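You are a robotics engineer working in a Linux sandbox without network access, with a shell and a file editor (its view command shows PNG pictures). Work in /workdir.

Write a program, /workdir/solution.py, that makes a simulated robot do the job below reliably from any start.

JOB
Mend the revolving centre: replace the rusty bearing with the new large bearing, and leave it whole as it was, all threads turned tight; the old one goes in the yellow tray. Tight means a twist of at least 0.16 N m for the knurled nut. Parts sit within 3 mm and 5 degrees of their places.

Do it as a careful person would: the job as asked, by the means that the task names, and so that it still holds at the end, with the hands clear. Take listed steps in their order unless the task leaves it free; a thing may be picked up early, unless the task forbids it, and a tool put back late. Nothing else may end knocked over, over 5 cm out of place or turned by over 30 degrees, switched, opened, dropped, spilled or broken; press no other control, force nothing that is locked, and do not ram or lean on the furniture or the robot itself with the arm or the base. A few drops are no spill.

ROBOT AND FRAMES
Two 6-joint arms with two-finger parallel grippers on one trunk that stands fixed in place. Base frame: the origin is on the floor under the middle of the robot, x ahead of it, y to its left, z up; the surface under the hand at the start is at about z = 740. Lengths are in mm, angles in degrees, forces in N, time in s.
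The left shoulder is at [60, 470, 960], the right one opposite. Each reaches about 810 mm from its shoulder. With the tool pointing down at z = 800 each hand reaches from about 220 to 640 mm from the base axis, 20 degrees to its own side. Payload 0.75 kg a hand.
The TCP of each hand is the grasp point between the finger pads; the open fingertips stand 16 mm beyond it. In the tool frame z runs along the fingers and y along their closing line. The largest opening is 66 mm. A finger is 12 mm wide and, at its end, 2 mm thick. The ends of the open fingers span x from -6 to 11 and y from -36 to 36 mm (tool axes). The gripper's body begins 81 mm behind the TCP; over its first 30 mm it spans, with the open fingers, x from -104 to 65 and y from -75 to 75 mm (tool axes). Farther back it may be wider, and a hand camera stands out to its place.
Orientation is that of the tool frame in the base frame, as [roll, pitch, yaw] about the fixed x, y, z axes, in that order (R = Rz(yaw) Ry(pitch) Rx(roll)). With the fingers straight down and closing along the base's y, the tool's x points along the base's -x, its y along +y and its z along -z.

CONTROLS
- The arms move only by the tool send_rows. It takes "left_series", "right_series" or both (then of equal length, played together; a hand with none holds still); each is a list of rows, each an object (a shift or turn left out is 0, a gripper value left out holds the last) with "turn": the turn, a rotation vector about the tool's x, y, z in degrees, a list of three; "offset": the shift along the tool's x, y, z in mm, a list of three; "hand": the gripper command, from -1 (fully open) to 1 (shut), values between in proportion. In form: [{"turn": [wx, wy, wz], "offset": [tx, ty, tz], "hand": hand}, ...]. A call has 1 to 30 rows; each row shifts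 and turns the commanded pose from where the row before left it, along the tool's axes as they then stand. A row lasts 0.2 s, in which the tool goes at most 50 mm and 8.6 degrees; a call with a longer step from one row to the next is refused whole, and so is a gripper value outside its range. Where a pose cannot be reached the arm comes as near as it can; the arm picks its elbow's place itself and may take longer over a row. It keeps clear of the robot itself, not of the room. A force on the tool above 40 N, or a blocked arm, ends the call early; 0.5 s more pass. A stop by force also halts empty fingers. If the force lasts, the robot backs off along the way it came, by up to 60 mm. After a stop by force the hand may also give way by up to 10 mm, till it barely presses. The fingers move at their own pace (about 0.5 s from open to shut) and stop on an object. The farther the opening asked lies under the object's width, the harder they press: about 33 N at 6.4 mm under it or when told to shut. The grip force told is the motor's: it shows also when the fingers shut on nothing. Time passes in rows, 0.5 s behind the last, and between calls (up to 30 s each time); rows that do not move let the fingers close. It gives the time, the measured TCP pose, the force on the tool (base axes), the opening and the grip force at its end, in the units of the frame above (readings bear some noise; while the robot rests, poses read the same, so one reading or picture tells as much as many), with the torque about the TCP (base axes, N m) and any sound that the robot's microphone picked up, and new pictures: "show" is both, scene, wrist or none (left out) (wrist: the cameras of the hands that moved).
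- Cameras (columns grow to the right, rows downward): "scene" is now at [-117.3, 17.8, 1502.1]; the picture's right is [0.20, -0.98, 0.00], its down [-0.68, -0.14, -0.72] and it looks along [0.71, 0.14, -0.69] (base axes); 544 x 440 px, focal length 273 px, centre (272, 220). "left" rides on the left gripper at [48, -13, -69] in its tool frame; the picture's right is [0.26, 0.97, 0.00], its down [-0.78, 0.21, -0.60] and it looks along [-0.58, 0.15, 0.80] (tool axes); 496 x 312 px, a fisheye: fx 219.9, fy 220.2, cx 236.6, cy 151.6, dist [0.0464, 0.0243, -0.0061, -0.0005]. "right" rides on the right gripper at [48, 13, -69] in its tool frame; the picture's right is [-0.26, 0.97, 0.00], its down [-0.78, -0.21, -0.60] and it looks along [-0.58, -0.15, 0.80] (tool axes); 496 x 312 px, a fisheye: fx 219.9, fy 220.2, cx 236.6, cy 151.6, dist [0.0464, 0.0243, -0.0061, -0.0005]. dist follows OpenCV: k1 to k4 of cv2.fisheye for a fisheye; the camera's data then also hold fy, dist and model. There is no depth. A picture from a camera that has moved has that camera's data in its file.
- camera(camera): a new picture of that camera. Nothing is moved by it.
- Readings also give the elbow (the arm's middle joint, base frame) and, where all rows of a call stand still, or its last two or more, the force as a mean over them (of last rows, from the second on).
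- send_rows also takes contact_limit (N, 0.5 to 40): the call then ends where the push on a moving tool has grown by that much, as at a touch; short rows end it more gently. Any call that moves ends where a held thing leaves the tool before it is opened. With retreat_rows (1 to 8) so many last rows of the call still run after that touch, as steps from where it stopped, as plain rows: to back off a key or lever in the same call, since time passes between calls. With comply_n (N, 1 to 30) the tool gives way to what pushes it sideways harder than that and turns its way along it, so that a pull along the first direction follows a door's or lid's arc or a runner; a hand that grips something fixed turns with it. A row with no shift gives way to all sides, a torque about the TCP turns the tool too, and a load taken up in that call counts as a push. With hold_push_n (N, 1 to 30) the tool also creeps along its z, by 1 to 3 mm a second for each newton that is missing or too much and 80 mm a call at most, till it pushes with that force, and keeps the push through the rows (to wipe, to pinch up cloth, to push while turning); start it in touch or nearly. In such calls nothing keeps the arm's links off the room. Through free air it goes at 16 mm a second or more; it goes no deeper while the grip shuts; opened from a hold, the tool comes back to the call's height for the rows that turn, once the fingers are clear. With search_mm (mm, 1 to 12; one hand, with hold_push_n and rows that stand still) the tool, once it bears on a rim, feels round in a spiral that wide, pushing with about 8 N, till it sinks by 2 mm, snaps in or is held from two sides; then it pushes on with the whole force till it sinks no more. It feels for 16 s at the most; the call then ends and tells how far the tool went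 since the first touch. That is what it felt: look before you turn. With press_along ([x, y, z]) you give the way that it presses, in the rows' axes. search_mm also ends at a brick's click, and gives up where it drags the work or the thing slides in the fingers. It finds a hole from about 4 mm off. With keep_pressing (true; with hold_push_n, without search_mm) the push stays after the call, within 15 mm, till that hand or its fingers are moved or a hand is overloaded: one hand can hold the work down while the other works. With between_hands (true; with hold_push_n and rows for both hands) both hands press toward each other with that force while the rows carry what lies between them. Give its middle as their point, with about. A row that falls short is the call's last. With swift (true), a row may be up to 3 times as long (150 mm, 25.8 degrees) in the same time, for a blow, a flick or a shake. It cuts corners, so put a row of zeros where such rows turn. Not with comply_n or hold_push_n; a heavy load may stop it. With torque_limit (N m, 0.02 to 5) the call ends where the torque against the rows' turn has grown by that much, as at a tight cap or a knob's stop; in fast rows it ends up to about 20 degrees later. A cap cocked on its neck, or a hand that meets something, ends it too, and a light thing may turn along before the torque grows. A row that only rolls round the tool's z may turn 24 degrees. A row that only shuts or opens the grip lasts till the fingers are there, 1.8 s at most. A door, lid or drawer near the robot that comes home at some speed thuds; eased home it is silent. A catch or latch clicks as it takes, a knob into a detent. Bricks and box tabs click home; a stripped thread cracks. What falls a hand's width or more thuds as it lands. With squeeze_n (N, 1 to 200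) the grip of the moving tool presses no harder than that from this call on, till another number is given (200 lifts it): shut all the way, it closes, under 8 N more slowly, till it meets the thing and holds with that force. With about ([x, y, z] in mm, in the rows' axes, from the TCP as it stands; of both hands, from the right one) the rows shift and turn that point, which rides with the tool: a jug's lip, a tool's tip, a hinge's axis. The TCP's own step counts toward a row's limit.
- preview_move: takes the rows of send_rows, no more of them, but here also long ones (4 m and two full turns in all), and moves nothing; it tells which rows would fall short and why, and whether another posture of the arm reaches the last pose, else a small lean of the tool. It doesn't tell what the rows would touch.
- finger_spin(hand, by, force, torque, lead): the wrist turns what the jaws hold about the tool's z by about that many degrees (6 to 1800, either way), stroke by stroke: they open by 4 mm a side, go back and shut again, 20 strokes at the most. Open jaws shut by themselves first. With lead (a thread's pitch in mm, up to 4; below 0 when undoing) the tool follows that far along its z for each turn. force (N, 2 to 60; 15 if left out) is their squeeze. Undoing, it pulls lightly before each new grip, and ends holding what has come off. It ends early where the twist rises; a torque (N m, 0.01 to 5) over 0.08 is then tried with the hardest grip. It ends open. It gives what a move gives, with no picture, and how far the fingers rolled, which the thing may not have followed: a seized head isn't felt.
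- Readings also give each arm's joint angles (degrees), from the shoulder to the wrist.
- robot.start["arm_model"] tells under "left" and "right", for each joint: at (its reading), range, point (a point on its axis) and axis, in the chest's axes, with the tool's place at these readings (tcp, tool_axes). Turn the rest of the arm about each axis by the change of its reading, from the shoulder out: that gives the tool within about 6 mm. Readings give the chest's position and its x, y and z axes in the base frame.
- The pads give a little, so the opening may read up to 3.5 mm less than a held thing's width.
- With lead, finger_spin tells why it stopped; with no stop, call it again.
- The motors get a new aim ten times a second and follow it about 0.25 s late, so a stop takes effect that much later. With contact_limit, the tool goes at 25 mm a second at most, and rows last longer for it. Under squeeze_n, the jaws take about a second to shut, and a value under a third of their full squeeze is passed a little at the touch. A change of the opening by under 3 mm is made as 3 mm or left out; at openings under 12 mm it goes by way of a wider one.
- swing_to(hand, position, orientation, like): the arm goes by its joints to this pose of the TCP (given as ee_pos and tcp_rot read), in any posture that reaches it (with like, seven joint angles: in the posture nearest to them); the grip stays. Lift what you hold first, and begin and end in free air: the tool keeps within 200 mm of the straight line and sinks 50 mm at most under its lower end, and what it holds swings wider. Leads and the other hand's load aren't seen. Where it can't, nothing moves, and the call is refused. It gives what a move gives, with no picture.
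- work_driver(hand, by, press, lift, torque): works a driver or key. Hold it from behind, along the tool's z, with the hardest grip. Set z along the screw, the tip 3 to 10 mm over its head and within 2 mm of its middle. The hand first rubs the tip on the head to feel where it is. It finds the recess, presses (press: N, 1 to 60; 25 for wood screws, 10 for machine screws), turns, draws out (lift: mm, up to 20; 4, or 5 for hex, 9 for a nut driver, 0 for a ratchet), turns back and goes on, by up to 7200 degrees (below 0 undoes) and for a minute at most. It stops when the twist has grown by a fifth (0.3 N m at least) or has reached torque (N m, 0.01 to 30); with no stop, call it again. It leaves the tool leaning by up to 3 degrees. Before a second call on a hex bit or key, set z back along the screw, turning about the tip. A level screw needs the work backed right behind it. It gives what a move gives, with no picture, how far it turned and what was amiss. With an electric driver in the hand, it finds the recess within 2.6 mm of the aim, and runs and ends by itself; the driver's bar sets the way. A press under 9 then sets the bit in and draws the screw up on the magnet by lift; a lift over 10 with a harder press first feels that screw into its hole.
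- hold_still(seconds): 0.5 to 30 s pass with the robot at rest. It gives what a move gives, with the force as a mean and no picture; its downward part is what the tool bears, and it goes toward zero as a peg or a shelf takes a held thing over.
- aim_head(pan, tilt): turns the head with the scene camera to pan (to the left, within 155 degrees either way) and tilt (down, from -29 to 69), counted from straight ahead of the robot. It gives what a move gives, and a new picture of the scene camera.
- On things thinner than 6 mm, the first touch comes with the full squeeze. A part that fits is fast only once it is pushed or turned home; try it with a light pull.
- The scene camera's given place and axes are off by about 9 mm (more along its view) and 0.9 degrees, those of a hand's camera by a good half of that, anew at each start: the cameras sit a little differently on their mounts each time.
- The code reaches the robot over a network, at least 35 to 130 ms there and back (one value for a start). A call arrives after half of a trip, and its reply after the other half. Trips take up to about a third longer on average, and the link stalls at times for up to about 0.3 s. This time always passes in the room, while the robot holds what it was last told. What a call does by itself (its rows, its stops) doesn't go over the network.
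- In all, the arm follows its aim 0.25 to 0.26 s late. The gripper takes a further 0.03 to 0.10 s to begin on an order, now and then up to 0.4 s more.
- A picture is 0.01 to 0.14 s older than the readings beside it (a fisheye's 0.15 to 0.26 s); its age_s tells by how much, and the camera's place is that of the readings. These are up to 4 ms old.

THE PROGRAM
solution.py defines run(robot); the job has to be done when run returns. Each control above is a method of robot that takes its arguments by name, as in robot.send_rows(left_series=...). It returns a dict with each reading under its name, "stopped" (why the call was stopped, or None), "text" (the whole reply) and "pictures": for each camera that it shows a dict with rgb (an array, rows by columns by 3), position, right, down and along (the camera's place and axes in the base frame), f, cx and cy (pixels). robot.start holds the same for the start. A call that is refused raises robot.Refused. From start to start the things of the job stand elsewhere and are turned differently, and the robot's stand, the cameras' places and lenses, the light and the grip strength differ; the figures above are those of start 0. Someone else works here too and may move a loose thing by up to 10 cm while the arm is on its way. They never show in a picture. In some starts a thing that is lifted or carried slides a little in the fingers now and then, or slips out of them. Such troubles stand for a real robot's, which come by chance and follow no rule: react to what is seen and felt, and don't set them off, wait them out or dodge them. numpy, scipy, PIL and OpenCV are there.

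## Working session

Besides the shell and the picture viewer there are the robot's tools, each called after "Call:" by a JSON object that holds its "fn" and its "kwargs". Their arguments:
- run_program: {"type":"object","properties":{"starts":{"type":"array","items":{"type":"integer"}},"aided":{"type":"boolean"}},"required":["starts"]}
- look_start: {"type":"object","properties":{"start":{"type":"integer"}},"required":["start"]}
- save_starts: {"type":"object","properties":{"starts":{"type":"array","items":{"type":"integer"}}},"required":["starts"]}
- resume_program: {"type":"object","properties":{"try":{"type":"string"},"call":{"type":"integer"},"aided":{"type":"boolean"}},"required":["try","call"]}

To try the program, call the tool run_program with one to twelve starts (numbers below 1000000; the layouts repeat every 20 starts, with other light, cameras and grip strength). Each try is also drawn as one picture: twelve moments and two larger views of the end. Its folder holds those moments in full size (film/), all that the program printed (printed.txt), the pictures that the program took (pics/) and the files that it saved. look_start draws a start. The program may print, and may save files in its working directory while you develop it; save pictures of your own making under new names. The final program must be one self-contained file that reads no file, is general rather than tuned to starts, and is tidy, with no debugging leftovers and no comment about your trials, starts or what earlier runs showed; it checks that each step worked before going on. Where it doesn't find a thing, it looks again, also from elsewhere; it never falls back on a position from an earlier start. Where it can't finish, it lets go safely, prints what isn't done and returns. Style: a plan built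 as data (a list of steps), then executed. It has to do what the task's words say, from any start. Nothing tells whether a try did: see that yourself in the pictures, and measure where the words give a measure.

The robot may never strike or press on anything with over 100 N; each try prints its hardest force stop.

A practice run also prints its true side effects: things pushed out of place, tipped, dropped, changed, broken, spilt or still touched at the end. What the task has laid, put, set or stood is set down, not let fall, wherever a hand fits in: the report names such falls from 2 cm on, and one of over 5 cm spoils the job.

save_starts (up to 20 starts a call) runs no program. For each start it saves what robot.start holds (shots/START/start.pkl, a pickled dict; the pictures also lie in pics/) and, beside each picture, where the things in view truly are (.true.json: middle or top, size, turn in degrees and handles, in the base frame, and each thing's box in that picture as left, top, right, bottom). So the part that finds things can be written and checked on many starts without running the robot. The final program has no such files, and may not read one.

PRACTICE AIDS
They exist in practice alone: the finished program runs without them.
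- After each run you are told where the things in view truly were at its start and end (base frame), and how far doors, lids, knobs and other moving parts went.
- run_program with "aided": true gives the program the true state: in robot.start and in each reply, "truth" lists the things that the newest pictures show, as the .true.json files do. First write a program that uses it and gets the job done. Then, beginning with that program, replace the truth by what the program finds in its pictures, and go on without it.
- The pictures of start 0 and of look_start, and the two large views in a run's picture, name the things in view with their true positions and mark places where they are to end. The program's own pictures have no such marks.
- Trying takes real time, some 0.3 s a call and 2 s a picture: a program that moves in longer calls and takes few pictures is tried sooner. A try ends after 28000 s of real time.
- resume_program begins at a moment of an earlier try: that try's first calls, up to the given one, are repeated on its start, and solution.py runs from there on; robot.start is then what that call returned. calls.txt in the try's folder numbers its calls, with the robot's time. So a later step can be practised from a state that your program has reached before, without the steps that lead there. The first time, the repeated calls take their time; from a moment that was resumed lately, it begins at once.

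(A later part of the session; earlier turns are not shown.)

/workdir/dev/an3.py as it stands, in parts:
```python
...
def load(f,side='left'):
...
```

```bash
cd /workdir; cat dev/core.py
```

```text
import cv2
import numpy as np
from scipy.spatial import ConvexHull
from scipy.spatial.transform import Rotation

UP = np.array([0.0, 0.0, 1.0])


class Trouble(Exception):
    """A step did not work."""


def note(*words):
    print(*words)


# ---------------------------------------------------------------- geometry

def turn(vector):
    """Rotation matrix of a rotation vector in degrees."""
    return cv2.Rodrigues(np.radians(np.asarray(vector, float)))[0]


def turn_of(matrix):
    return Rotation.from_matrix(matrix).as_rotvec(degrees=True)


def pose(position=(0, 0, 0), axes=None):
    result = np.eye(4)
    result[:3, 3] = position
    if axes is not None:
        result[:3, :3] = axes
    return result


def inverse(frame):
    return pose(-frame[:3, :3].T @ frame[:3, 3], frame[:3, :3].T)


def apply(frame, points):
    return np.asarray(points, float) @ frame[:3, :3].T + frame[:3, 3]


def nudge(step):
    """Frame of a six-vector: shift in mm, then turn in degrees."""
    return pose(step[:3], turn(step[3:6]))


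def step_of(frame):
    return np.r_[frame[:3, 3], turn_of(frame[:3, :3])]


def gap(goal, now):
    """Shift and turn from one pose to another, in the axes they are given in."""
    return np.r_[goal[:3, 3] - now[:3, 3], turn_of(goal[:3, :3] @ now[:3, :3].T)]


def shifted(frame, by):
    return pose(frame[:3, 3] + by, frame[:3, :3])


def slope(function, at, size=1e-3):
    base = function(at)
    return base, np.array([(function(at + size * e) - base) / size for e in np.eye(len(at))]).T


def hand_axes(heading, lean=0.0):
    """Fingers down, the camera looking towards heading, the tips leaning that way."""
    return turn([0, 0, heading]) @ turn([0, -lean, 0]) @ np.diag([-1.0, 1.0, -1.0])


def tilt(frame):
    return np.degrees(np.arccos(np.clip(abs(frame[2, 2]), 0, 1)))


# ---------------------------------------------------------------- pictures

class Picture:
    def __init__(self, data):
        self.rgb = data["rgb"]
        self.smooth = cv2.GaussianBlur(self.rgb.astype(np.float32), (0, 0), 0.7)
        self.focal = np.array([data["f"], data.get("fy", data["f"])])
        self.centre = np.array([data["cx"], data["cy"]])
        self.dist = data.get("dist")
        self.size = np.array(self.rgb.shape[1::-1])
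        axes = np.c_[data["right"], data["down"], data["along"]]
        self.frame = pose(data["position"], Rotation.from_matrix(axes).as_matrix())

    def _stretch(self, angle):
        k, s = self.dist, angle * angle
        return 1 + s * (k[0] + s * (k[1] + s * (k[2] + s * k[3])))

    def project(self, points):
        """Pixels of points given in the camera's frame."""
        if self.dist is None:
            return points[..., :2] / np.maximum(points[..., 2:], 1) * self.focal + self.centre
        off = np.hypot(points[..., 0], points[..., 1]) + 1e-9
        angle = np.minimum(np.arctan2(off, points[..., 2]), 1.6)
        scale = angle * self._stretch(angle) / off
        return points[..., :2] * scale[..., None] * self.focal + self.centre

    def rays(self, pixels):
        flat = (np.asarray(pixels, float) - self.centre) / self.focal
        off = np.hypot(flat[..., 0], flat[..., 1]) + 1e-9
        angle = np.arctan(off) if self.dist is None else off
        for _ in range(0 if self.dist is None else 10):
            angle = off / self._stretch(angle)
        return np.concatenate([flat * (np.sin(angle) / off)[..., None], np.cos(angle)[..., None]], -1)

    def inside(self, pixels, margin=4):
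        framed = np.all((pixels > margin) & (pixels < self.size - 1 - margin), -1)
        if self.dist is None:
            return framed
        return framed & (np.linalg.norm(pixels - self.centre, axis=-1) < 245)

    def sample(self, pixels, image=None):
        x, y = pixels[..., 0].astype(np.float32), pixels[..., 1].astype(np.float32)
        return cv2.remap(self.smooth if image is None else image, x, y, cv2.INTER_LINEAR,
                         borderMode=cv2.BORDER_REPLICATE)


# ---------------------------------------------------------------- edge models

ANY, BLUE, DARK = 0, 1, 2


def segment(start, end, count, kind=ANY):
    """Edge samples as rows of point, direction and kind."""
    start, end = np.array(start, float), np.array(end, float)
    share = ((np.arange(count) + 0.5) / count)[:, None]
    along = np.tile((end - start) / np.linalg.norm(end - start), (count, 1))
    return np.c_[start + share * (end - start), along, np.full(count, kind)]


def circle(radius, height, count, kind=ANY):
    angle = (np.arange(count) + 0.5) * 2 * np.pi / count
    x, y, zero = np.cos(angle), np.sin(angle), np.zeros(count)
    return np.c_[radius * x, radius * y, zero + height, -y, x, zero, zero + kind]


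def limbs(low, high, eye, count):
    """The two outlines of a cylinder or cone between two (radius, height) points."""
    taper = (high[0] - low[0]) / (high[1] - low[1])
    cosine = (low[0] + taper * (eye[2] - low[1])) / (np.hypot(eye[0], eye[1]) + 1e-9)
    if abs(cosine) > 0.95:
        return np.zeros((0, 7))
    edges = []
    for side in (1, -1):
        angle = np.arctan2(eye[1], eye[0]) + side * np.arccos(cosine)
        out = np.array([np.cos(angle), np.sin(angle)])
        edges.append(segment(np.r_[low[0] * out, low[1]], np.r_[high[0] * out, high[1]], count))
    return np.vstack(edges)


class Turned:
    """A body of revolution: its outer profile as (radius, height) from the foot up, and its bore."""

    def __init__(self, profile, bore=0.0, rings=(), outlined=True):
        self.profile = np.array(profile, float)
        self.bore = bore
        self.rings = rings
        self.outlined = outlined
        self.radius = self.profile[:, 0].max()
        self.height = self.profile[-1, 1]

    def edges(self, eye):
        found = [np.zeros((0, 7))]
        for radius, height in self.rings:
            found.append(circle(radius, height, int(12 + 2.2 * radius)))
        for low, high in zip(self.profile[:-1], self.profile[1:]):
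            if self.outlined and high[1] - low[1] > 3:
                found.append(limbs(low, high, eye, int((high[1] - low[1]) / 2.5)))
        return np.vstack(found)

    def hides(self, points, eye, grow):
        levels = self.profile[:, 1] + 1e-6 * np.arange(len(self.profile))
        heights = np.linspace(levels[0] - grow, levels[-1] + grow, int(levels[-1] - levels[0]) + 3)
        radii = np.interp(heights, levels, self.profile[:, 0]) + grow
        ray = eye - points
        rise = np.where(np.abs(ray[:, 2]) < 1e-3, 1e-3, ray[:, 2])
        share = (heights - points[:, 2:]) / rise[:, None]
        off = np.hypot(points[:, :1] + share * ray[:, :1], points[:, 1:2] + share * ray[:, 1:2])
        hit = ((off < radii) & (off > self.bore - grow) & (share > 0) & (share < 1)).any(1)
        share = -(points[:, :2] * ray[:, :2]).sum(1) / ((ray[:, :2] ** 2).sum(1) + 1e-9)
        near = points + np.clip(share, 0, 1)[:, None] * ray
        wall = np.interp(near[:, 2], heights, radii, left=-1, right=-1)
        return hit | ((np.hypot(near[:, 0], near[:, 1]) < wall) & (share > 0) & (share < 1))


class Plate:
    """The stand's blue plate with its four bolts and its label."""
    HALF = (40.2, 60.2)
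    TOP = 11.1

    def edges(self, eye):
        found = []
        for out in np.array([[1, 0], [0, 1], [-1, 0], [0, -1]]):
            side = np.array([-out[1], out[0]])
            half, length = np.abs(out) @ self.HALF, np.abs(side) @ self.HALF - 4
            facing = eye[:2] @ out > half
            height = 1.2 if facing else 8.8
            edge = segment(np.r_[out * half - side * length, height],
                           np.r_[out * half + side * length, height], int(0.7 * length), BLUE)
            if out[0] == -1:
                edge = edge[np.abs(np.abs(edge[:, 1]) - 40.5) > 4.5]
                if facing:
                    edge[np.abs(edge[:, 1]) < 40, 2] = 8.3
            found.append(edge)
        angle = np.radians(60 * np.arange(7))
        for bolt in np.array([[1, 1], [1, -1], [-1, 1], [-1, -1]]) * [26.2, 46.5]:
            corners = bolt + 5.78 * np.c_[np.cos(angle), np.sin(angle)]
            for a, b in zip(corners[:-1], corners[1:]):
                middle = (a + b) / 2
                height = self.TOP if (eye[:2] - middle) @ (middle - bolt) > 0 else 14.4
                found.append(segment(np.r_[b, height], np.r_[a, height], 3, BLUE))
        return np.vstack(found)

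    def hides(self, points, eye, grow):
        return np.zeros(len(points), bool)


class Fingers:
    """Both fingers at one opening, in the tool's frame."""
    TIP = 16.0
    BLADE = ConvexHull([(-1.2, 0, 16), (8.6, 0, 16), (8.6, 2.2, 16), (-1.2, 2.2, 16), (-29, 7.5, -60),
                        (20, 5.6, -40), (20, 27, -40), (-29, 27, -60), (15, 8, -64)]).equations
    KNUCKLE = ConvexHull([(x, y, z) for y in (6, 36) for x, z in
                          ((20, -39), (26.5, -45), (28, -51), (25, -58), (25, -81), (-20, -81))]).equations

    def __init__(self, opening):
        self.half = opening / 2

    def edges(self, eye):
        found = []
        for side in (1, -1):
            for start, end, count in (((7.5, 0, 16), (0, 0, 16), 10),
                                      ((-1.85, 0.23, 14), (-19.2, 5, -34), 36),
                                      ((13.73, 13.5, -10), (8.95, 3.1, 14), 24)):
                ends = (np.array([start, end]) + [0, self.half, 0]) * [1, side, 1]
                found.append(segment(*ends[::side], count, DARK))
        return np.vstack(found)

    def hides(self, points, eye, grow):
        hit = np.zeros(len(points), bool)
        for side in (1, -1):
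            start = points * [1, side, 1] - [0, self.half, 0]
            ray = eye * [1, side, 1] - [0, self.half, 0] - start
            for faces in (self.BLADE, self.KNUCKLE):
                outside = start @ faces[:, :3].T + faces[:, 3] - grow
                closing = ray @ faces[:, :3].T
                share = -outside / np.where(np.abs(closing) < 1e-9, 1e-9, closing)
                enter = np.maximum(np.where(closing < 0, share, 0).max(1), 0)
                hit |= enter < np.minimum(np.where(closing >= 0, share, 1).min(1), 1)
        return hit


# ---------------------------------------------------------------- fitting models to a picture

class Fit:
    """Moves a group of bodies as one until their edges lie on those of a picture.

    bodies are (shape, frame in the group); screens are (shape, frame in the camera) that hide them.
    """

    def __init__(self, picture, bodies, screens=()):
        self.picture, self.bodies, self.screens = picture, bodies, screens

    def visible(self, frame):
        eye = inverse(frame)[:3, 3]
        found = []
        for shape, place in self.bodies:
            edges = shape.edges(apply(inverse(place), eye))
            if isinstance(shape, Turned):
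                edges = edges[~shape.hides(edges[:, :3], apply(inverse(place), eye), -0.35)]
            edges[:, :3], edges[:, 3:6] = apply(place, edges[:, :3]), edges[:, 3:6] @ place[:3, :3].T
            for other, spot in self.bodies:
                if other is not shape and len(edges):
                    back = inverse(spot)
                    grow = 1.2 if isinstance(shape, Plate) else -0.2
                    edges = edges[~other.hides(apply(back, edges[:, :3]), apply(back, eye), grow)]
            found.append(edges)
        edges = np.vstack(found)
        points = apply(frame, edges[:, :3])
        seen = self.picture.inside(self.picture.project(points))
        for shape, place in self.screens:
            back = inverse(place)
            seen &= ~shape.hides(apply(back, points), back[:3, 3], 1.0)
        return edges[seen]

    def pixels(self, frame, edges):
        spots = self.picture.project(apply(frame, edges[:, :3]))
        along = self.picture.project(apply(frame, edges[:, :3] + 0.3 * edges[:, 3:6])) - spots
        along /= np.linalg.norm(along, axis=1)[:, None] + 1e-9
        return spots, along

    def contrast(self, spots, along, kinds, reach):
        """Edge strength across each sample, by half pixels."""
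        across = along[:, ::-1] * [-1, 1]
        steps = np.arange(-reach - 1.5, reach + 1.6, 0.5)
        line = spots[:, None] + steps[None, :, None] * across[:, None]
        colour = sum(self.picture.sample(line + side * along[:, None]) for side in (-1, 0, 1)) / 3
        change = (colour[:, 4:] + colour[:, 3:-1] - colour[:, 1:-3] - colour[:, :-4]) / 3
        strength = np.select([kinds[:, None] == BLUE, kinds[:, None] == DARK],
                             [change[..., 0] - change[..., 2], change.mean(2)],
                             0.6 * np.linalg.norm(change, axis=2))
        return steps[2:-2], np.maximum(strength, 0), across

    def match(self, frame, edges, reach):
        spots, along = self.pixels(frame, edges)
        steps, strength, across = self.contrast(spots, along, edges[:, 6], reach)
        middle = strength[:, 1:-1]
        peak = (middle >= strength[:, :-2]) & (middle > strength[:, 2:])
        merit = peak * np.sqrt(middle) * np.exp(-0.5 * (steps[1:-1] / (0.7 * reach)) ** 2)
        rows, best = np.arange(len(edges)), merit.argmax(1) + 1
        a, b, c = (strength[rows, best + k] for k in (-1, 0, 1))
        offset = steps[best] + 0.25 * np.clip((a - c) / np.minimum(a - 2 * b + c, -1e-6), -1, 1)
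        weight = np.clip((b - 1.5) / 6, 0, 1) * (merit.max(1) > 0)
        return spots + offset[:, None] * across, across, weight

    def refine(self, prior, spread, step, reaches):
        """Step from the prior pose, its information, and the weight and share of matched samples."""
        stiffness = np.linalg.inv(spread)
        for reach in reaches:
            edges = self.visible(prior @ nudge(step))
            if len(edges) < 12:
                return step, np.zeros((6, 6)), 0.0, 0.0
            targets, across, weight = self.match(prior @ nudge(step), edges, reach)

            def miss(x):
                spots = self.picture.project(apply(prior @ nudge(x), edges[:, :3]))
                return ((spots - targets) * across).sum(1)

            error, jacobian = slope(miss, step)
            for _ in range(4):
                trust = weight / (1 + (error / (0.25 * reach + 0.2)) ** 2) ** 2 / max(1, reach / 3) ** 2
                information = jacobian.T @ (jacobian * trust[:, None])
                change = np.linalg.solve(information + stiffness,
                                         jacobian.T @ (trust * error) + stiffness @ step)
                step, error = step - change, error - jacobian @ change
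        close = np.exp(-0.5 * (error / 0.8) ** 2)
        return step, information, float((close * weight).sum()), float((close * np.sqrt(weight)).mean())

    def solve(self, prior, spread, tries=0):
        """Best fit from the prior and from further guesses scattered over its spread."""
        edges = self.visible(prior)
        if len(edges) < 12:
            return Found(prior, np.zeros(6), np.zeros((6, 6)), 0.0, 0.0)
        guesses = [np.zeros(6)]
        if tries:
            guesses += self.scatter(prior, spread, edges, tries)
        results = [self.refine(prior, spread, guess, (6, 4, 3)) for guess in guesses]
        stiffness = np.linalg.inv(spread)
        step = max(results, key=lambda r: r[2] - 0.5 * r[0] @ stiffness @ r[0])[0]
        return Found(prior, *self.refine(prior, spread, step, (2.5, 2)))

    def scatter(self, prior, spread, edges, keep):
        """The steps out of many random ones whose edges lie best on the blurred picture's."""
        edges = edges[::len(edges) // 150 + 1]
        spots, along = self.pixels(prior, edges)
        across = along[:, ::-1] * [-1, 1]
        _, jacobian = slope(lambda x: self.picture.project(apply(prior @ nudge(x), edges[:, :3])).ravel(),
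                            np.zeros(6))
        random = np.random.default_rng(0)
        root = np.linalg.cholesky(spread)
        steps = random.normal(size=(4000, 6)) @ root.T * 1.2
        for blur, shrink in ((2.5, 0.25), (1.5, 0.08), (1.0, 0)):
            image = cv2.GaussianBlur(self.picture.smooth, (0, 0), blur)
            moved = spots + (steps @ jacobian.T).reshape(len(steps), -1, 2)
            change = (self.picture.sample(moved + blur * across, image)
                      - self.picture.sample(moved - blur * across, image))
            strength = np.select([edges[:, 6] == BLUE, edges[:, 6] == DARK],
                                 [change[..., 0] - change[..., 2], change.mean(2)],
                                 0.4 * np.linalg.norm(change, axis=2))
            order = np.argsort(-np.clip(strength, -25, 25).mean(1))
            if shrink:
                steps = np.repeat(steps[order[:40]], 50, 0)
                steps += random.normal(size=steps.shape) @ root.T * shrink
        chosen = []
        for index in order:
            if all(np.abs(jacobian @ (steps[index] - other)).max() > 3 for other in chosen):
                chosen.append(steps[index])
            if len(chosen) == keep:
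                break
        return chosen


class Found:
    def __init__(self, prior, step, information, weight, share):
        self.frame = prior @ nudge(step)
        self.step, self.information, self.weight, self.share = step, information, weight, share


def spread_of(*sigmas):
    return np.diag(np.square(np.array(sigmas, float)))


# ---------------------------------------------------------------- one arm

JOINTS = [0, 1, 3, 4, 5, 6]
STAND, ZERO, MOUNT, LOCAL = slice(0, 6), slice(6, 12), slice(12, 18), slice(18, 24)
STIFFNESS = np.array([7.0, 5.6, 3.7, 3.0, 3.0, 1.0])
BAND = np.array([0.35, 0.75, 0.55, 0.15, 0.25, 0.4])
SHAKE = np.array([0.35, 0.75, 0.6, 0.25, -0.45, 0.0])
LOCAL_SPREAD = spread_of(0.4, 0.4, 0.6, 0.12, 0.12, 0.15)


class Arm:
    """Moves one arm to true poses in the stand's frame.

    A Kalman filter learns from pictures where the stand is, the joints' zero errors, the camera's
    mount and a small local rest. The joints' sag and friction are learnt from the readings.
    """

    def __init__(self, robot, side, stand):
        self.robot, self.side, self.stand = robot, side, stand
        start = robot.start
        model = start["arm_model"][side]
        chest = np.array(start["chest position"])
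        self.home = np.array(model["at"])[JOINTS]
        self.limits = np.array(model["range"])[JOINTS]
        self.points = np.array(model["point"])[JOINTS] + chest
        self.axes = np.array(model["axis"])[JOINTS]
        self.axes /= np.linalg.norm(self.axes, axis=1)[:, None]
        self.tool = pose(model["tcp"] + chest, Rotation.from_matrix(np.array(model["tool_axes"]).T).as_matrix())
        self.read(start)
        self.mount = inverse(self.nominal(self.joints)) @ Picture(start["pictures"][side]).frame
        self.state = np.zeros(24)
        self.spread = spread_of(14, 14, 7, 0.7, 0.7, 3, 1, 0.7, 0.7, 3, 3, 3, 6, 4, 5, 0.4, 0.4, 0.4, *[1] * 6)
        self.spread[LOCAL, LOCAL] = LOCAL_SPREAD
        self.sag = np.array([0.0, -1.05, -0.8, -0.05, 0.3, 0.0])
        self.load = 0.0
        self.aim = self.joints.copy()
        self.command = self.nominal(self.aim)
        self.seen_from = self.joints.copy()
        self.roll_sign = np.sign(self.axes[5] @ self.tool[:3, 2])

    # kinematics

    def nominal(self, joints, jacobian=False):
        frame, axes, points = np.eye(4), [], []
        for axis, point, angle in zip(self.axes, self.points, joints - self.home):
            axes.append(frame[:3, :3] @ axis)
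            points.append(frame[:3, :3] @ point + frame[:3, 3])
            rotation = turn(axis * angle)
            frame = frame @ pose(point - rotation @ point, rotation)
        frame = frame @ self.tool
        if not jacobian:
            return frame
        axes = np.array(axes)
        return frame, np.vstack([np.radians(np.cross(axes, frame[:3, 3] - points).T), axes.T])

    def actual(self, joints, state=None):
        state = self.state if state is None else state
        frame = self.nominal(joints + state[ZERO])
        return inverse(self.stand @ nudge(state[STAND])) @ frame @ nudge(state[LOCAL])

    def camera_in_tool(self, state=None):
        return nudge((self.state if state is None else state)[MOUNT]) @ self.mount

    def camera(self, state=None):
        return self.actual(self.joints, state) @ self.camera_in_tool(state)

    @property
    def where(self):
        return self.actual(self.joints)

    def solve_nominal(self, goal, joints):
        for _ in range(40):
            frame, jacobian = self.nominal(joints, True)
            error = gap(goal, frame)
            if np.abs(error).max() < 0.005:
                return joints
            change = np.linalg.solve(jacobian.T @ jacobian + 1e-5 * np.eye(6), jacobian.T @ error)
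            joints = joints + change * min(1, 15 / np.abs(change).max())
        return None

    def solve(self, goal, joints=None):
        """Joint readings at which the tool is truly at goal, or None."""
        joints = self.joints if joints is None else joints
        frame = self.stand @ nudge(self.state[STAND]) @ goal @ inverse(nudge(self.state[LOCAL]))
        joints = self.solve_nominal(frame, joints + self.state[ZERO])
        return None if joints is None else joints - self.state[ZERO]

    # readings

    def read(self, reply):
        side = self.side
        joints = np.array(reply[side + "_joint angles"])[JOINTS]
        axes = Rotation.from_euler("xyz", reply[side + "_tcp_rot"], degrees=True).as_matrix()
        frame, jacobian = self.nominal(joints, True)
        weight = np.array([8.0, 8, 8, 15, 15, 15])
        error, jacobian = gap(pose(reply[side + "_ee_pos"], axes), frame) * weight, jacobian * weight[:, None]
        self.joints = joints + np.linalg.solve(jacobian.T @ jacobian + 900 * np.eye(6), jacobian.T @ error)
        self.opening = reply[side + "_opening"]
        self.force = np.array(reply.get(side + "_mean force", reply[side + "_ft_force"]))
        self.moment = np.array(reply[side + "_moment"])
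        self.reply = reply
        return reply

    def rows(self, series, **options):
        return self.read(self.robot.send_rows(**{self.side + "_series": series}, **options))

    def picture(self):
        self.rows([{}])
        return Picture(self.robot.camera(camera=self.side)["pictures"][self.side])

    # learning from pictures

    def drift(self):
        """Lets the local rest fade with the way gone since the last picture."""
        way = np.linalg.norm((self.joints - self.seen_from) * [1, 1, 1, 1, 1, 0.4])
        self.seen_from = self.joints.copy()
        keep = np.exp(-way / 25 - 0.03)
        self.state[LOCAL] *= keep
        self.spread[LOCAL] *= keep
        self.spread[:, LOCAL] *= keep
        self.spread[LOCAL, LOCAL] += LOCAL_SPREAD * (1 - keep ** 2)

    def learn(self, predict, picture, bodies, screens, least):
        """Fits bodies whose pose in the camera follows from the state, and updates the state."""
        prior = predict(self.state)
        _, jacobian = slope(lambda state: step_of(inverse(prior) @ predict(state)), self.state)
        spread = jacobian @ self.spread @ jacobian.T + spread_of(0.1, 0.1, 0.1, 0.03, 0.03, 0.03)
        fit = Fit(picture, bodies, screens)
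        found = fit.solve(prior, spread, 6 if np.trace(spread[:3, :3]) > 9 else 0)
        if found.share < least:
            found = fit.solve(prior, 4 * spread, 6)
            self.spread[LOCAL, LOCAL] *= 4 if found.share >= least else 1
        found.good = found.share >= least and found.weight > 20
        self.last_fit = fit, found
        if not found.good:
            return found
        noise = np.linalg.inv(0.5 * found.information + 1e-4 * np.eye(6))
        measured = found.step + np.linalg.solve(found.information + 1e-4 * np.eye(6),
                                                np.linalg.solve(spread, found.step))
        noise += spread_of(0.1, 0.1, 0.1, 0.03, 0.03, 0.03)
        state = self.state
        for _ in range(3):
            expected, jacobian = slope(lambda x: step_of(inverse(prior) @ predict(x)), state)
            gain = self.spread @ jacobian.T @ np.linalg.inv(jacobian @ self.spread @ jacobian.T + noise)
            state = self.state + gain @ (measured - expected - jacobian @ (self.state - state))
        self.state = state
        self.spread = self.spread - gain @ jacobian @ self.spread
        self.spread = (self.spread + self.spread.T) / 2
        return found

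    def finger_screen(self):
        return Fingers(self.opening), inverse(self.camera_in_tool())

    # moving

    def lead(self, joints):
        """How far the aim lies from the joints when their friction is at ease."""
        if not self.load:
            return self.sag
        lever = np.degrees(self.nominal(joints, True)[1][2]) / 1000
        return self.sag + self.load * lever / STIFFNESS

    def send(self, aims, **options):
        series, reach = [], 3 if options.get("swift") else 1
        for aim in aims:
            move = step_of(inverse(self.command) @ self.nominal(aim))
            parts = int(max(np.linalg.norm(move[:3]) / 48, np.linalg.norm(move[3:]) / 8.4) / reach) + 1
            origin = self.command
            for part in range(1, parts + 1):
                frame = origin @ nudge(move * part / parts)
                row = step_of(inverse(self.command) @ frame)
                series.append({"offset": row[:3].tolist(), "turn": row[3:].tolist()})
                self.command = frame
            self.aim = aim
        for first in range(0, len(series), 30):
            if self.rows(series[first:first + 30], **options)["stopped"]:
                self.forget_aim()
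                return False
        return True

    def forget_aim(self):
        """After a stop the commanded pose is the measured one."""
        self.aim = self.joints + self.lead(self.joints)
        self.command = self.nominal(self.aim)

    def joints_at(self, poses):
        path = [self.joints]
        for goal in poses:
            path.append(self.solve(goal, path[-1]))
            if path[-1] is None:
                raise Trouble("a pose is out of reach")
        return np.array(path[1:])

    def line(self, goals, pace):
        """Poses along straight lines through the goals."""
        poses, here = [], self.where
        for goal in goals:
            move = gap(goal, here)
            count = int(np.ceil(1.3 * max(np.linalg.norm(move[:3]) / pace, np.linalg.norm(move[3:]) / 6, 0.1)))
            for share in (np.arange(count) + 1) / count:
                share -= 0.6 * np.sin(2 * np.pi * share) / (2 * np.pi)
                poses.append(pose(here[:3, 3] + share * move[:3], turn(share * move[3:]) @ here[:3, :3]))
            here = goal
        return poses

    def follow(self, poses, shake=0.0, **options):
        """Goes through the poses, one a row, leading each joint by its sag and sliding friction."""
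        path = self.joints_at(poses)
        heading = np.tanh(np.diff(np.vstack([self.joints, path]), axis=0) / 0.05)
        wave = np.cos(np.pi / 2 * np.arange(len(path)))[:, None]
        extra = shake * wave * SHAKE + (0.4 if shake else 0.7) * heading * BAND
        aims = [joints + self.lead(joints) + more for joints, more in zip(path, extra)]
        return self.send(aims + [aims[-1], path[-1] + self.lead(path[-1])], **options)

    def move(self, *goals, pace=25.0, **options):
        return self.follow(self.line(goals, pace), **options)

    def settle(self, goal, within=1.0, upright=1.5, tries=4, point=(0, 0, 0)):
        """Comes to rest at goal by a dying wiggle that frees the joints from their friction."""
        for attempt in range(tries):
            joints = self.joints_at([goal])[0]
            aim = joints + self.lead(joints)
            self.send([aim + 2.2 * SHAKE * (1 - row / 12) * np.cos(np.pi / 2 * row) for row in range(13)])
            self.sag = self.sag + np.clip(joints - self.joints, -0.7, 0.7) * (0.5 if attempt else 0.7)
            left = apply(goal, point) - apply(self.where, point)
            if np.hypot(*left[:2]) < within and abs(left[2]) < upright:
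                break
        self.settled = attempt + 1
        return left

    def ease(self):
        """Takes the push or pull off the tool."""
        self.send([self.joints + self.lead(self.joints)])

    def swing(self, goal):
        """Goes by the joints, after which the commanded pose is known exactly."""
        aim = self.joints_at([goal])[0]
        aim = aim + self.lead(aim)
        frame = self.nominal(aim)
        self.read(self.robot.swing_to(
            hand=self.side, position=frame[:3, 3].tolist(), like=np.insert(aim, 2, 0).tolist(),
            orientation=Rotation.from_matrix(frame[:3, :3]).as_euler("xyz", degrees=True).tolist()))
        self.aim, self.command = aim, frame

    def roll(self, angle, pace=24.0, **options):
        """Turns the last joint alone, clockwise as seen from behind the tool."""
        count = int(np.ceil(abs(angle) / pace))
        reply = self.rows([{"turn": [0, 0, angle / count]}] * count, **options)
        self.aim = self.aim + [0, 0, 0, 0, 0, angle * self.roll_sign]
        self.command = self.nominal(self.aim)
        if reply["stopped"]:
            self.forget_aim()
        return reply

    def open_to(self, width):
        self.rows([{"hand": float(np.clip(1 - width / 33.3, -1, 1))}])

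    def shut(self, **options):
        self.rows([{"hand": 1.0}], **options)
```

```bash
cd /workdir; cat dev/dbg.py dev/exp_base.py dev/exp7.py dev/build.sh dev/mont.py; nproc; free -g
```

```text
# ---- DEBUG
import pickle,os
np.set_printoptions(precision=2,suppress=True,linewidth=170)
class Logged:
    """records calls; replays an earlier try's replies when dev/resume.txt names one"""
    def __init__(s,robot):
        s._r=robot;s.start=robot.start;s.Refused=robot.Refused;s.log=[];s.shots=[];s.n=0;s.truth={};s.old=[];s.upto=0
        if robot.start['clock']>0.5:
            name,call=open('/workdir/dev/resume.txt').read().split()
            d=pickle.load(open('/workdir/runs/%s/log.pkl'%name,'rb'));s.old=d['log'];s.upto=int(call);s.start=d['start']
        s.truth={t['name']:t for t in s.start.get('truth') or []}
    def __getattr__(s,name):
        def g(**k):
            if s.n<s.upto:
                n,k0,r=s.old[s.n]
                if n!=name: raise RuntimeError('replay differs at %d: %s / %s'%(s.n+1,n,name))
            else: r=getattr(s._r,name)(**k)
            s.n+=1
            if r.get('truth'): s.truth.update({t['name']:t for t in r['truth']})
            s.log.append((name,k,r));return r
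        return g
    def save(s): pickle.dump(dict(log=s.log,shots=s.shots,start=s.start),open('log.pkl','wb'))
def overlay(pic,fits,text=''):
    im=cv2.resize(pic.rgb,None,fx=2,fy=2,interpolation=cv2.INTER_CUBIC)
    for fit,found in fits:
        e=fit.visible(found.frame)
        if len(e)==0: continue
        uv,_=fit.pixels(found.frame,e);t,n,w=fit.match(found.frame,e,2);ok=(np.abs(((t-uv)*n).sum(1))<1)&(w>0)
        for p,o in zip(uv,ok): cv2.circle(im,(int((p[0]*2+.5)*16),int((p[1]*2+.5)*16)),14,(0,255,0) if o else (255,0,0),-1,cv2.LINE_AA,4)
        text+=' %.2f/%d'%(found.share,found.weight)
    cv2.putText(im,text,(130,18),0,.55,(255,255,255),3);cv2.putText(im,text,(130,18),0,.55,(0,0,0),1)
    return im
_log=open('log.txt','w')
def say(*a): print(*a,file=_log,flush=True)

POST=Turned([(20,11),(20,46),(12,46),(12,68)],outlined=False)
CONE=Turned([(27.1,0),(27.1,25.8),(14.3,48)],rings=[(27.1,0),(27.1,25.8)])
COLLAR=Turned([(13.6,0),(13.6,10)],rings=[(13.6,0)])
NUT=Turned([(13.85,0),(13.85,14)],bore=5.3,rings=[(13.85,.5),(13.85,14),(5.3,14)])
GHOST=Turned([(19,46),(19,102),(8,102),(6,138)],outlined=False)
#          seat  height width tip
PARTS={'knurled nut':(123.5,14,28,1.5),'flanged collar':(101.5,22,27,13.5),'cone head':(65,48,54,10),'small bearing':(93,9,32,0),
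       'brass spacer':(78,15,23,2.5),'rusty bearing':(68,10,35,0),'large bearing':(68,10,35,0)}
def run(robot):
    robot=Logged(robot)
    try: X(robot).main()
    except Trouble as e: say('TROUBLE',e)
    finally: robot.save()
class X:
    def __init__(s,robot):
        s.robot=robot;s.C=C=np.array(robot.truth['knurled nut']['centre'])
        stand=pose([C[0],C[1],740])
        s.A=Arm(robot,'left',stand);B=Arm(robot,'right',stand)
        B.swing(pose([250-C[0],-350-C[1],300],hand_axes(30)))
        s.hd=np.degrees(np.arctan2(C[1]-470,C[0]-60));s.spots={}
        s.bodies=[(Plate(),pose()),(POST,pose()),(CONE,pose([0,0,65])),(COLLAR,pose([0,0,113])),(NUT,pose([0,0,124]))]
    def tr(s,n):
        t=s.robot.truth.get(n)
        return None if t is None else (np.array(t['centre'])-[s.C[0],s.C[1],740+PARTS[n][1]/2],t['tilt'])
    def look(s,tag,fingers=False,learn=True,held=None):
        A=s.A;robot=s.robot
        p=A.picture();A.drift();fits=[]
        if fingers:
            A.learn(lambda s:inverse(A.camera_in_tool(s)),p,[(Fingers(A.opening),pose())],(),.5);fits.append(A.last_fit)
        if learn:
            sc=[A.finger_screen()]
            if held:
                _,h,wd,tip=PARTS[held];sc.append((Turned([(wd/2+2,0),(wd/2+2,h)]),inverse(A.camera_in_tool())@s.hold))
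            f=A.learn(lambda s:inverse(A.camera(s)),p,s.bodies,sc,.45);fits.append(A.last_fit)
        robot.shots.append(dict(tag=tag,n=robot.n,cam=A.camera(),tool=A.where,opening=A.opening,truth=dict(robot.truth)))
        cv2.imwrite('v%02d.jpg'%len(robot.shots),overlay(p,fits,tag)[:,:,::-1])
    def P(s,h,d,z,lean=0,xy=(0,0)): return pose(turn([0,0,h])@[-d,0,z]+[xy[0],xy[1],0],hand_axes(h,lean))
    def arrive(s,goal,**k):
        s.A.move(goal,pace=8);e0=gap(goal,s.A.where)[:3];e=s.A.settle(goal,point=(0,0,10),**k)
        say('  arrive',e0,e,s.A.settled,'tilt %.2f'%np.linalg.norm(gap(goal,s.A.where)[3:5]))
    def park(s,name,xy):
        A=s.A;P=s.P;hd=s.hd;z=s.hold[2,3];s.spots[name]=xy
        A.move(P(hd,0,190),P(hd,0,190,xy=xy),P(hd,0,z+15,xy=xy));s.look(name+' held',learn=False)
        A.move(P(hd,0,z-4,xy=xy),pace=3);say('down',name,A.where[:3,3],z,A.force);A.load=0;A.ease()
        A.open_to(min(66,A.opening+14));A.move(P(hd,0,z+40,xy=xy),pace=8);s.look(name+' parked',learn=False);say(s.tr(name))
        A.move(P(hd,0,190,xy=xy))
    def grasp(s,name,h):
        A=s.A;P=s.P
        seat,_,width,tip=PARTS[name]
        A.open_to(min(66,width+14))
        A.move(P(h,0,180));s.look(name+' over')
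        s.arrive(P(h,0,seat+tip+16))
        A.shut();A.load=4.3*(name=='cone head');s.hold=inverse(A.where)@pose([0,0,seat],turn([0,0,h]));s.h=h
        say('  grasp',name,'op',A.opening,'hold',s.hold[:3,3])
    def at(s): return (s.A.where@s.hold)[:3,3]
    def slide(s,z0,z1,pace,twist,shake,off=(0,0),**k):
        n=int(np.ceil(abs(z1-z0)/pace/12))*12 if twist else int(np.ceil(abs(z1-z0)/pace))
        t=np.arange(1,n+1);a=twist*(np.abs((t-3)%12-6)-3)
        ps=[pose([off[0],off[1],z0+(z1-z0)*i/n],turn([0,0,s.h+b]))@inverse(s.hold) for i,b in zip(t,a)]
        ok=s.A.follow(ps,shake,**(dict(swift=True) if twist>8 else {}),**k)
        say('   slide %.0f->%.0f'%(z0,z1),s.at(),'F',s.A.force.round(0),'op',s.A.opening,s.A.reply['stopped'] or '');return ok
    def prefix(s):
        A=s.A;P=s.P;hd=s.hd
        A.swing(P(hd,60,220));s.look('a',True)
        A.open_to(45)
        A.move(P(hd+45,40,190));s.look('b',True)
        A.move(P(hd-30,40,190));s.look('c',True)
        h0=hd-120
        A.move(P(h0,0,170));s.look('d')
        z=141.5
        s.arrive(P(h0,0,z))
        for i in range(16):
            e=gap(P(h0,0,z),A.where)[:3]
            if np.hypot(*e[:2])>1.2 or abs(e[2])>2: A.settle(P(h0,0,z));say('  resettle',i,e,A.settled)
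            A.shut()
            A.roll(-240)
            if i>=7:
                w1=A.where[:3,3]
                A.move(shifted(A.where,[0,0,6]),pace=2);w2=A.where[:3,3]
                if w2[2]-w1[2]>2.5: break
            A.ease()
            A.open_to(38)
            A.roll(240)
            z+=1.0
        s.hold=pose([0,0,w1[2]-133],np.diag([-1.,1,-1]))
        A.move(shifted(A.where,[0,0,25]),pace=5);s.look('nut off',learn=False)
        say('nut off',i,A.where[:3,3],s.tr('knurled nut'))
        s.park('knurled nut',(0,130));del s.bodies[-1]
        s.grasp('flanged collar',hd);del s.bodies[-1]
        s.slide(101.5,150,2,20,0);s.look('lifted',held='flanged collar');say(s.tr('flanged collar'))
        s.park('flanged collar',(-65,130))
        s.grasp('cone head',hd);s.bodies[-1]=(GHOST,pose())
        s.slide(65,155,2.5,20,0);s.look('lifted',held='cone head');say(s.tr('cone head'))
        s.park('cone head',(-140,140))
        say('PREFIX',s.robot.n,A.sag)
    def cycle(s,name,stops,twist,shake,off):
        A=s.A;seat=PARTS[name][0];say('CYCLE',name,twist,shake,off)
        s.grasp(name,s.hd)
        s.slide(seat,seat+24,2,twist,shake) and s.slide(seat+24,146,2.5,twist,shake)
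        s.look('lifted',held=name);say('  lifted',s.at(),s.tr(name))
        z=146;A.settle(pose([off[0],off[1],z],turn([0,0,s.h]))@inverse(s.hold),point=s.hold[:3,3])
        for z1 in stops:
            s.slide(z,z1,1.6,twist,shake,off);z=z1
            if s.at()[2]>z1+5: say('  BLOCKED');break
        A.ease();A.open_to(PARTS[name][2]+14);s.look('placed',learn=False);say('  placed',s.tr(name))
        A.move(s.P(s.hd,0,180),pace=8)
    def off(s,name,xy):
        s.grasp(name,s.hd);s.slide(PARTS[name][0],146,2,20,0);s.look('lifted',held=name);say('  lifted',s.at(),s.tr(name));s.park(name,xy)
    def txt(s): return [l[:90] for l in s.A.reply['text'].split('\n') if not l.startswith(('right','chest','head','left_','clock','truth','left joints'))][:4]
    def G(s,z,off=(0,0),a=0): return pose([off[0],off[1],z],turn([0,0,s.h+a]))@inverse(s.hold)
    def rep(s,tag,n):
        s.robot.camera(camera='left');say(tag,s.at(),s.A.force.round(0),s.tr(n),s.txt() or '')
    def relevel(s,n):
        A=s.A;A.move(s.P(s.hd,0,175),s.P(s.hd,0,175,xy=(0,210)),s.P(s.hd,0,30,xy=(0,210)));A.move(s.P(s.hd,0,10,xy=(0,210)),pace=3);A.ease();A.open_to(40);A.shut()
        s.hold=inverse(A.where)@pose([*A.where[:2,3],0],turn([0,0,s.h]));A.move(s.P(s.hd,0,175,xy=(0,210)),s.P(s.hd,0,165));s.look('x',held=n)
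        s.hold=inverse(A.where)@pose(s.tr(n)[0]*[1,1,0]+[0,0,s.at()[2]],turn([0,0,s.h]));say('relevel',s.hold[:3,3])
    def peck(s,z0,z1,off,radius,shake,twist):
        A=s.A;aims=[]
        for i in range(29):
            z=z0+(z1-z0)*min(1,(i+1)/8);r=radius*np.clip((i-6)/20,0,1);an=i*2*np.pi/9
            q=A.solve(s.G(z,np.array(off)+r*np.array([np.cos(an),np.sin(an)]),twist*(abs((i-2)%12-6)-3)))
            aims.append(q+A.lead(q)+shake*SHAKE*np.cos(np.pi/2*i)*min(1,(28-i)/4))
        A.send(aims)
    def main(s):
        s.prefix();A=s.A;n='small bearing'
        s.grasp(n,s.hd);s.slide(93,128,1.5,20,0);s.rep('up',n)
        ex=turn([0,0,s.h])[:2,0]
        for m,d in (('own0',0),('own0',.8),('own0',1.4),('own0',-2),('own',2),('own',-2),('hp',2),('hp',-2)):
            off=ex*d;e=A.settle(s.G(126,off),.7,point=s.hold[:3,3]);say('--',m,d,e,A.settled)
            if m=='own0': s.peck(126,117,off,0,1.3,8)
            if m=='own': s.peck(126,117,off,2.5,1.3,8)
            if m=='hp':
                rows=[];p=np.zeros(2)
                for i in range(30):
                    r=5*min(1,i/24);q=r*np.array([np.cos(i*.7),np.sin(i*.7)])*(i<29);rows.append({'offset':[*(q-p),0]});p=q
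                A.rows(rows,hold_push_n=2);A.forget_aim()
            s.rep('   ',n)
            s.slide(s.at()[2],128,1.5,20,0)
            if m=='hp': s.slide(128,150,4,0,0);A.swing(s.G(160));A.move(s.G(146));A.settle(s.G(146));s.slide(146,127,2,0,0)
            if s.tr(n)[1]>4: s.slide(128,150,2,0,0);s.relevel(n);A.settle(s.G(146));s.slide(146,127,2,0,0)
        A.settle(s.G(126),.7,point=s.hold[:3,3]);s.peck(126,117,(0,0),2,1.3,8);s.rep('last',n)
        z=117
        for z1 in (110,104,98,93,88,83,78,72):
            s.slide(z,z1,1,20,0);s.rep('seat',n);z=z1
        A.ease();A.open_to(46);s.rep('open',n)
#!/bin/bash
cd /workdir; cat "$@" > solution.py; python3 -m py_compile solution.py
import sys
from PIL import Image, ImageDraw
def mont(files,out,cols=2,scale=1.0,rot=0,crop=None):
    ims=[]
    for f in files:
        m=Image.open(f).convert('RGB')
        if crop: m=m.crop(crop)
        if rot: m=m.rotate(rot,expand=True)
        m=m.resize((int(m.width*scale),int(m.height*scale)),Image.BICUBIC)
        ImageDraw.Draw(m).text((4,4),'/'.join(f.split('/')[-3::2]),fill=(255,255,0))
        ims.append(m)
    w=max(m.width for m in ims);h=max(m.height for m in ims)
    rows=(len(ims)+cols-1)//cols
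    W=Image.new('RGB',(w*cols,h*rows))
    for i,m in enumerate(ims): W.paste(m,((i%cols)*w,(i//cols)*h))
    W.save(out)
if __name__=='__main__':
    import argparse
    a=argparse.ArgumentParser();a.add_argument('files',nargs='+');a.add_argument('-o',default='/workdir/pics/m.png');a.add_argument('-c',type=int,default=2);a.add_argument('-s',type=float,default=1);a.add_argument('-r',type=int,default=0);a.add_argument('--crop',type=int,nargs=4)
    a=a.parse_args();mont(a.files,a.o,a.c,a.s,a.r,a.crop)
2
               total        used        free      shared  buff/cache   available
Mem:               3           0           3           0           0           3
Swap:              0           0           0
```

```bash
cd /workdir; cat dev/exp6.py; ls runs shots; ls runs/010_start1 | head -50
```

```text
POST=Turned([(20,11),(20,46),(12,46),(12,68)],outlined=False)
CONE=Turned([(27.1,0),(27.1,25.8),(14.3,48)],rings=[(27.1,0),(27.1,25.8)])
COLLAR=Turned([(13.6,0),(13.6,10)],rings=[(13.6,0)])
NUT=Turned([(13.85,0),(13.85,14)],bore=5.3,rings=[(13.85,.5),(13.85,14),(5.3,14)])
GHOST=Turned([(19,46),(19,102),(8,102),(6,138)],outlined=False)
#          seat  height width tip
PARTS={'knurled nut':(123.5,14,28,1.5),'flanged collar':(101.5,22,27,13.5),'cone head':(65,48,54,10),'small bearing':(93,9,32,0),
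       'brass spacer':(78,15,23,2.5),'rusty bearing':(68,10,35,0),'large bearing':(68,10,35,0)}
def run(robot):
    robot=Logged(robot)
    try: X(robot).main()
    except Trouble as e: say('TROUBLE',e)
    finally: robot.save()
class X:
    def __init__(s,robot):
        s.robot=robot;s.C=C=np.array(robot.truth['knurled nut']['centre'])
        stand=pose([C[0],C[1],740])
        s.A=Arm(robot,'left',stand);B=Arm(robot,'right',stand)
        B.swing(pose([250-C[0],-350-C[1],300],hand_axes(30)))
        s.hd=np.degrees(np.arctan2(C[1]-470,C[0]-60));s.spots={}
        s.bodies=[(Plate(),pose()),(POST,pose()),(CONE,pose([0,0,65])),(COLLAR,pose([0,0,113])),(NUT,pose([0,0,124]))]
    def tr(s,n):
        t=s.robot.truth.get(n)
        return None if t is None else (np.array(t['centre'])-[s.C[0],s.C[1],740+PARTS[n][1]/2],t['tilt'])
    def look(s,tag,fingers=False,learn=True,held=None):
        A=s.A;robot=s.robot
        p=A.picture();A.drift();fits=[]
        if fingers:
            A.learn(lambda s:inverse(A.camera_in_tool(s)),p,[(Fingers(A.opening),pose())],(),.5);fits.append(A.last_fit)
        if learn:
            sc=[A.finger_screen()]
            if held:
                _,h,wd,tip=PARTS[held];sc.append((Turned([(wd/2+2,0),(wd/2+2,h)]),inverse(A.camera_in_tool())@s.hold))
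            f=A.learn(lambda s:inverse(A.camera(s)),p,s.bodies,sc,.45);fits.append(A.last_fit)
        robot.shots.append(dict(tag=tag,n=robot.n,cam=A.camera(),tool=A.where,opening=A.opening,truth=dict(robot.truth)))
        cv2.imwrite('v%02d.jpg'%len(robot.shots),overlay(p,fits,tag)[:,:,::-1])
    def P(s,h,d,z,lean=0,xy=(0,0)): return pose(turn([0,0,h])@[-d,0,z]+[xy[0],xy[1],0],hand_axes(h,lean))
    def arrive(s,goal,**k):
        s.A.move(goal,pace=8);e0=gap(goal,s.A.where)[:3];e=s.A.settle(goal,point=(0,0,10),**k)
        say('  arrive',e0,e,s.A.settled,'tilt %.2f'%np.linalg.norm(gap(goal,s.A.where)[3:5]))
    def park(s,name,xy):
        A=s.A;P=s.P;hd=s.hd;z=s.hold[2,3];s.spots[name]=xy
        A.move(P(hd,0,190),P(hd,0,190,xy=xy),P(hd,0,z+15,xy=xy));s.look(name+' held',learn=False)
        A.move(P(hd,0,z-4,xy=xy),pace=3);say('down',name,A.where[:3,3],z,A.force);A.load=0;A.ease()
        A.open_to(min(66,A.opening+14));A.move(P(hd,0,z+40,xy=xy),pace=8);s.look(name+' parked',learn=False);say(s.tr(name))
        A.move(P(hd,0,190,xy=xy))
    def grasp(s,name,h):
        A=s.A;P=s.P
        seat,_,width,tip=PARTS[name]
        A.open_to(min(66,width+14))
        A.move(P(h,0,180));s.look(name+' over')
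        s.arrive(P(h,0,seat+tip+16))
        A.shut();A.load=4.3*(name=='cone head');s.hold=inverse(A.where)@pose([0,0,seat],turn([0,0,h]));s.h=h
        say('  grasp',name,'op',A.opening,'hold',s.hold[:3,3])
    def at(s): return (s.A.where@s.hold)[:3,3]
    def slide(s,z0,z1,pace,twist,shake,off=(0,0),**k):
        n=int(np.ceil(abs(z1-z0)/pace/12))*12 if twist else int(np.ceil(abs(z1-z0)/pace))
        t=np.arange(1,n+1);a=twist*(np.abs((t-3)%12-6)-3)
        ps=[pose([off[0],off[1],z0+(z1-z0)*i/n],turn([0,0,s.h+b]))@inverse(s.hold) for i,b in zip(t,a)]
        ok=s.A.follow(ps,shake,**(dict(swift=True) if twist>8 else {}),**k)
        say('   slide %.0f->%.0f'%(z0,z1),s.at(),'F',s.A.force.round(0),'op',s.A.opening,s.A.reply['stopped'] or '');return ok
    def prefix(s):
        A=s.A;P=s.P;hd=s.hd
        A.swing(P(hd,60,220));s.look('a',True)
        A.open_to(45)
        A.move(P(hd+45,40,190));s.look('b',True)
        A.move(P(hd-30,40,190));s.look('c',True)
        h0=hd-120
        A.move(P(h0,0,170));s.look('d')
        z=141.5
        s.arrive(P(h0,0,z))
        for i in range(16):
            e=gap(P(h0,0,z),A.where)[:3]
            if np.hypot(*e[:2])>1.2 or abs(e[2])>2: A.settle(P(h0,0,z));say('  resettle',i,e,A.settled)
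            A.shut()
            A.roll(-240)
            if i>=7:
                w1=A.where[:3,3]
                A.move(shifted(A.where,[0,0,6]),pace=2);w2=A.where[:3,3]
                if w2[2]-w1[2]>2.5: break
            A.ease()
            A.open_to(38)
            A.roll(240)
            z+=1.0
        s.hold=pose([0,0,w1[2]-133],np.diag([-1.,1,-1]))
        A.move(shifted(A.where,[0,0,25]),pace=5);s.look('nut off',learn=False)
        say('nut off',i,A.where[:3,3],s.tr('knurled nut'))
        s.park('knurled nut',(0,130));del s.bodies[-1]
        s.grasp('flanged collar',hd);del s.bodies[-1]
        s.slide(101.5,150,2,20,0);s.look('lifted',held='flanged collar');say(s.tr('flanged collar'))
        s.park('flanged collar',(-65,130))
        s.grasp('cone head',hd);s.bodies[-1]=(GHOST,pose())
        s.slide(65,155,2.5,20,0);s.look('lifted',held='cone head');say(s.tr('cone head'))
        s.park('cone head',(-140,140))
        say('PREFIX',s.robot.n,A.sag)
    def cycle(s,name,stops,twist,shake,off):
        A=s.A;seat=PARTS[name][0];say('CYCLE',name,twist,shake,off)
        s.grasp(name,s.hd)
        s.slide(seat,seat+24,2,twist,shake) and s.slide(seat+24,146,2.5,twist,shake)
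        s.look('lifted',held=name);say('  lifted',s.at(),s.tr(name))
        z=146;A.settle(pose([off[0],off[1],z],turn([0,0,s.h]))@inverse(s.hold),point=s.hold[:3,3])
        for z1 in stops:
            s.slide(z,z1,1.6,twist,shake,off);z=z1
            if s.at()[2]>z1+5: say('  BLOCKED');break
        A.ease();A.open_to(PARTS[name][2]+14);s.look('placed',learn=False);say('  placed',s.tr(name))
        A.move(s.P(s.hd,0,180),pace=8)
    def off(s,name,xy):
        s.grasp(name,s.hd);s.slide(PARTS[name][0],146,2,20,0);s.look('lifted',held=name);say('  lifted',s.at(),s.tr(name));s.park(name,xy)
    def main(s):
        s.prefix()
        s.cycle('small bearing',(130,112,90),20,0,(0,0))
        s.cycle('small bearing',(130,112,90),20,1.3,(1.5,0))
        s.off('small bearing',(0,210));s.off('brass spacer',(-65,210))
        s.cycle('rusty bearing',(130,112,84,65),20,0,(0,0))
        s.cycle('rusty bearing',(130,112,84,65),20,1.3,(1.5,0))
        s.cycle('rusty bearing',(130,112,84,65),8,0,(0,0))
runs:
002_start0
003_start0
004_start0
004_start1
004_start11
004_start2
004_start3
004_start4
004_start8
004_start9
005_start1
006_start1
007_start1
008_start1
008_start2
008_start3
008_start4
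009_start1
009_start2
009_start3
010_start1
010_start2
010_start3
011_start1
012_start1

shots:
0
1
10
11
12
13
14
15
16
17
18
19
2
3
4
5
6
7
8
9
calls.txt
film
film.png
log.pkl
log.txt
pics
printed.txt
solution.py
v01.jpg
v02.jpg
v03.jpg
v04.jpg
v05.jpg
v06.jpg
v07.jpg
v08.jpg
v09.jpg
v10.jpg
v11.jpg
v12.jpg
v13.jpg
v14.jpg
v15.jpg
v16.jpg
v17.jpg
v18.jpg
v19.jpg
v20.jpg
v21.jpg
v22.jpg
v23.jpg
v24.jpg
v25.jpg
v26.jpg
v27.jpg
v28.jpg
v29.jpg
v30.jpg
v31.jpg
v32.jpg
v33.jpg
v34.jpg
v35.jpg
v36.jpg
v37.jpg
v38.jpg
```

View /workdir/start0/pics/000_scene.png

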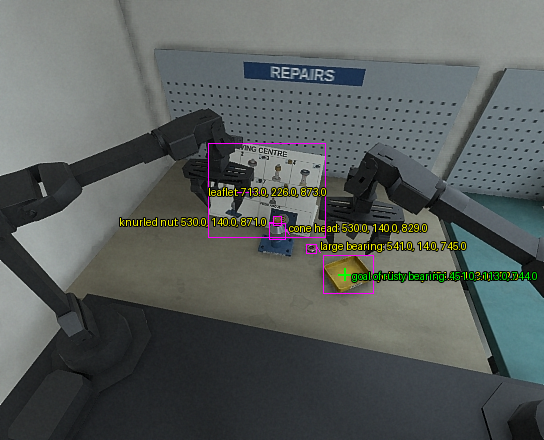

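```bash
cd /workdir; python3 - <<'E'
import pickle
d=pickle.load(open('runs/010_start1/log.pkl','rb'))
for i,s in enumerate(d['shots']): print(i+1,s['tag'],s['n'],end=' | ')
E
python3 dev/mont.py runs/010_start1/v{04,05,06,07,08,09,10,11,12,13,14,15}.jpg -c 3 -s 0.6
```

```text
1 a 4 | 2 b 8 | 3 c 11 | 4 d 14 | 5 nut off 92 | 6 knurled nut held 96 | 7 knurled nut parked 102 | 8 flanged collar over 107 | 9 lifted 117 | 10 flanged collar held 120 | 11 flanged collar parked 126 | 12 cone head over 131 | 13 lifted 140 | 14 cone head held 143 | 15 cone head parked 149 | 16 small bearing over 154 | 17 lifted 164 | 18 placed 174 | 19 small bearing over 179 | 20 lifted 189 | 21 placed 200 | 22 small bearing over 205 | 23 lifted 215 | 24 small bearing held 218 | 25 small bearing parked 224 | 26 brass spacer over 229 | 27 lifted 237 | 28 brass spacer held 240 | 29 brass spacer parked 246 | 30 rusty bearing over 251 | 31 lifted 258 | 32 placed 267 | 33 rusty bearing over 272 | 34 lifted 281 | 35 placed 293 | 36 rusty bearing over 298 | 37 lifted 306 | 38 placed 319 | 
```

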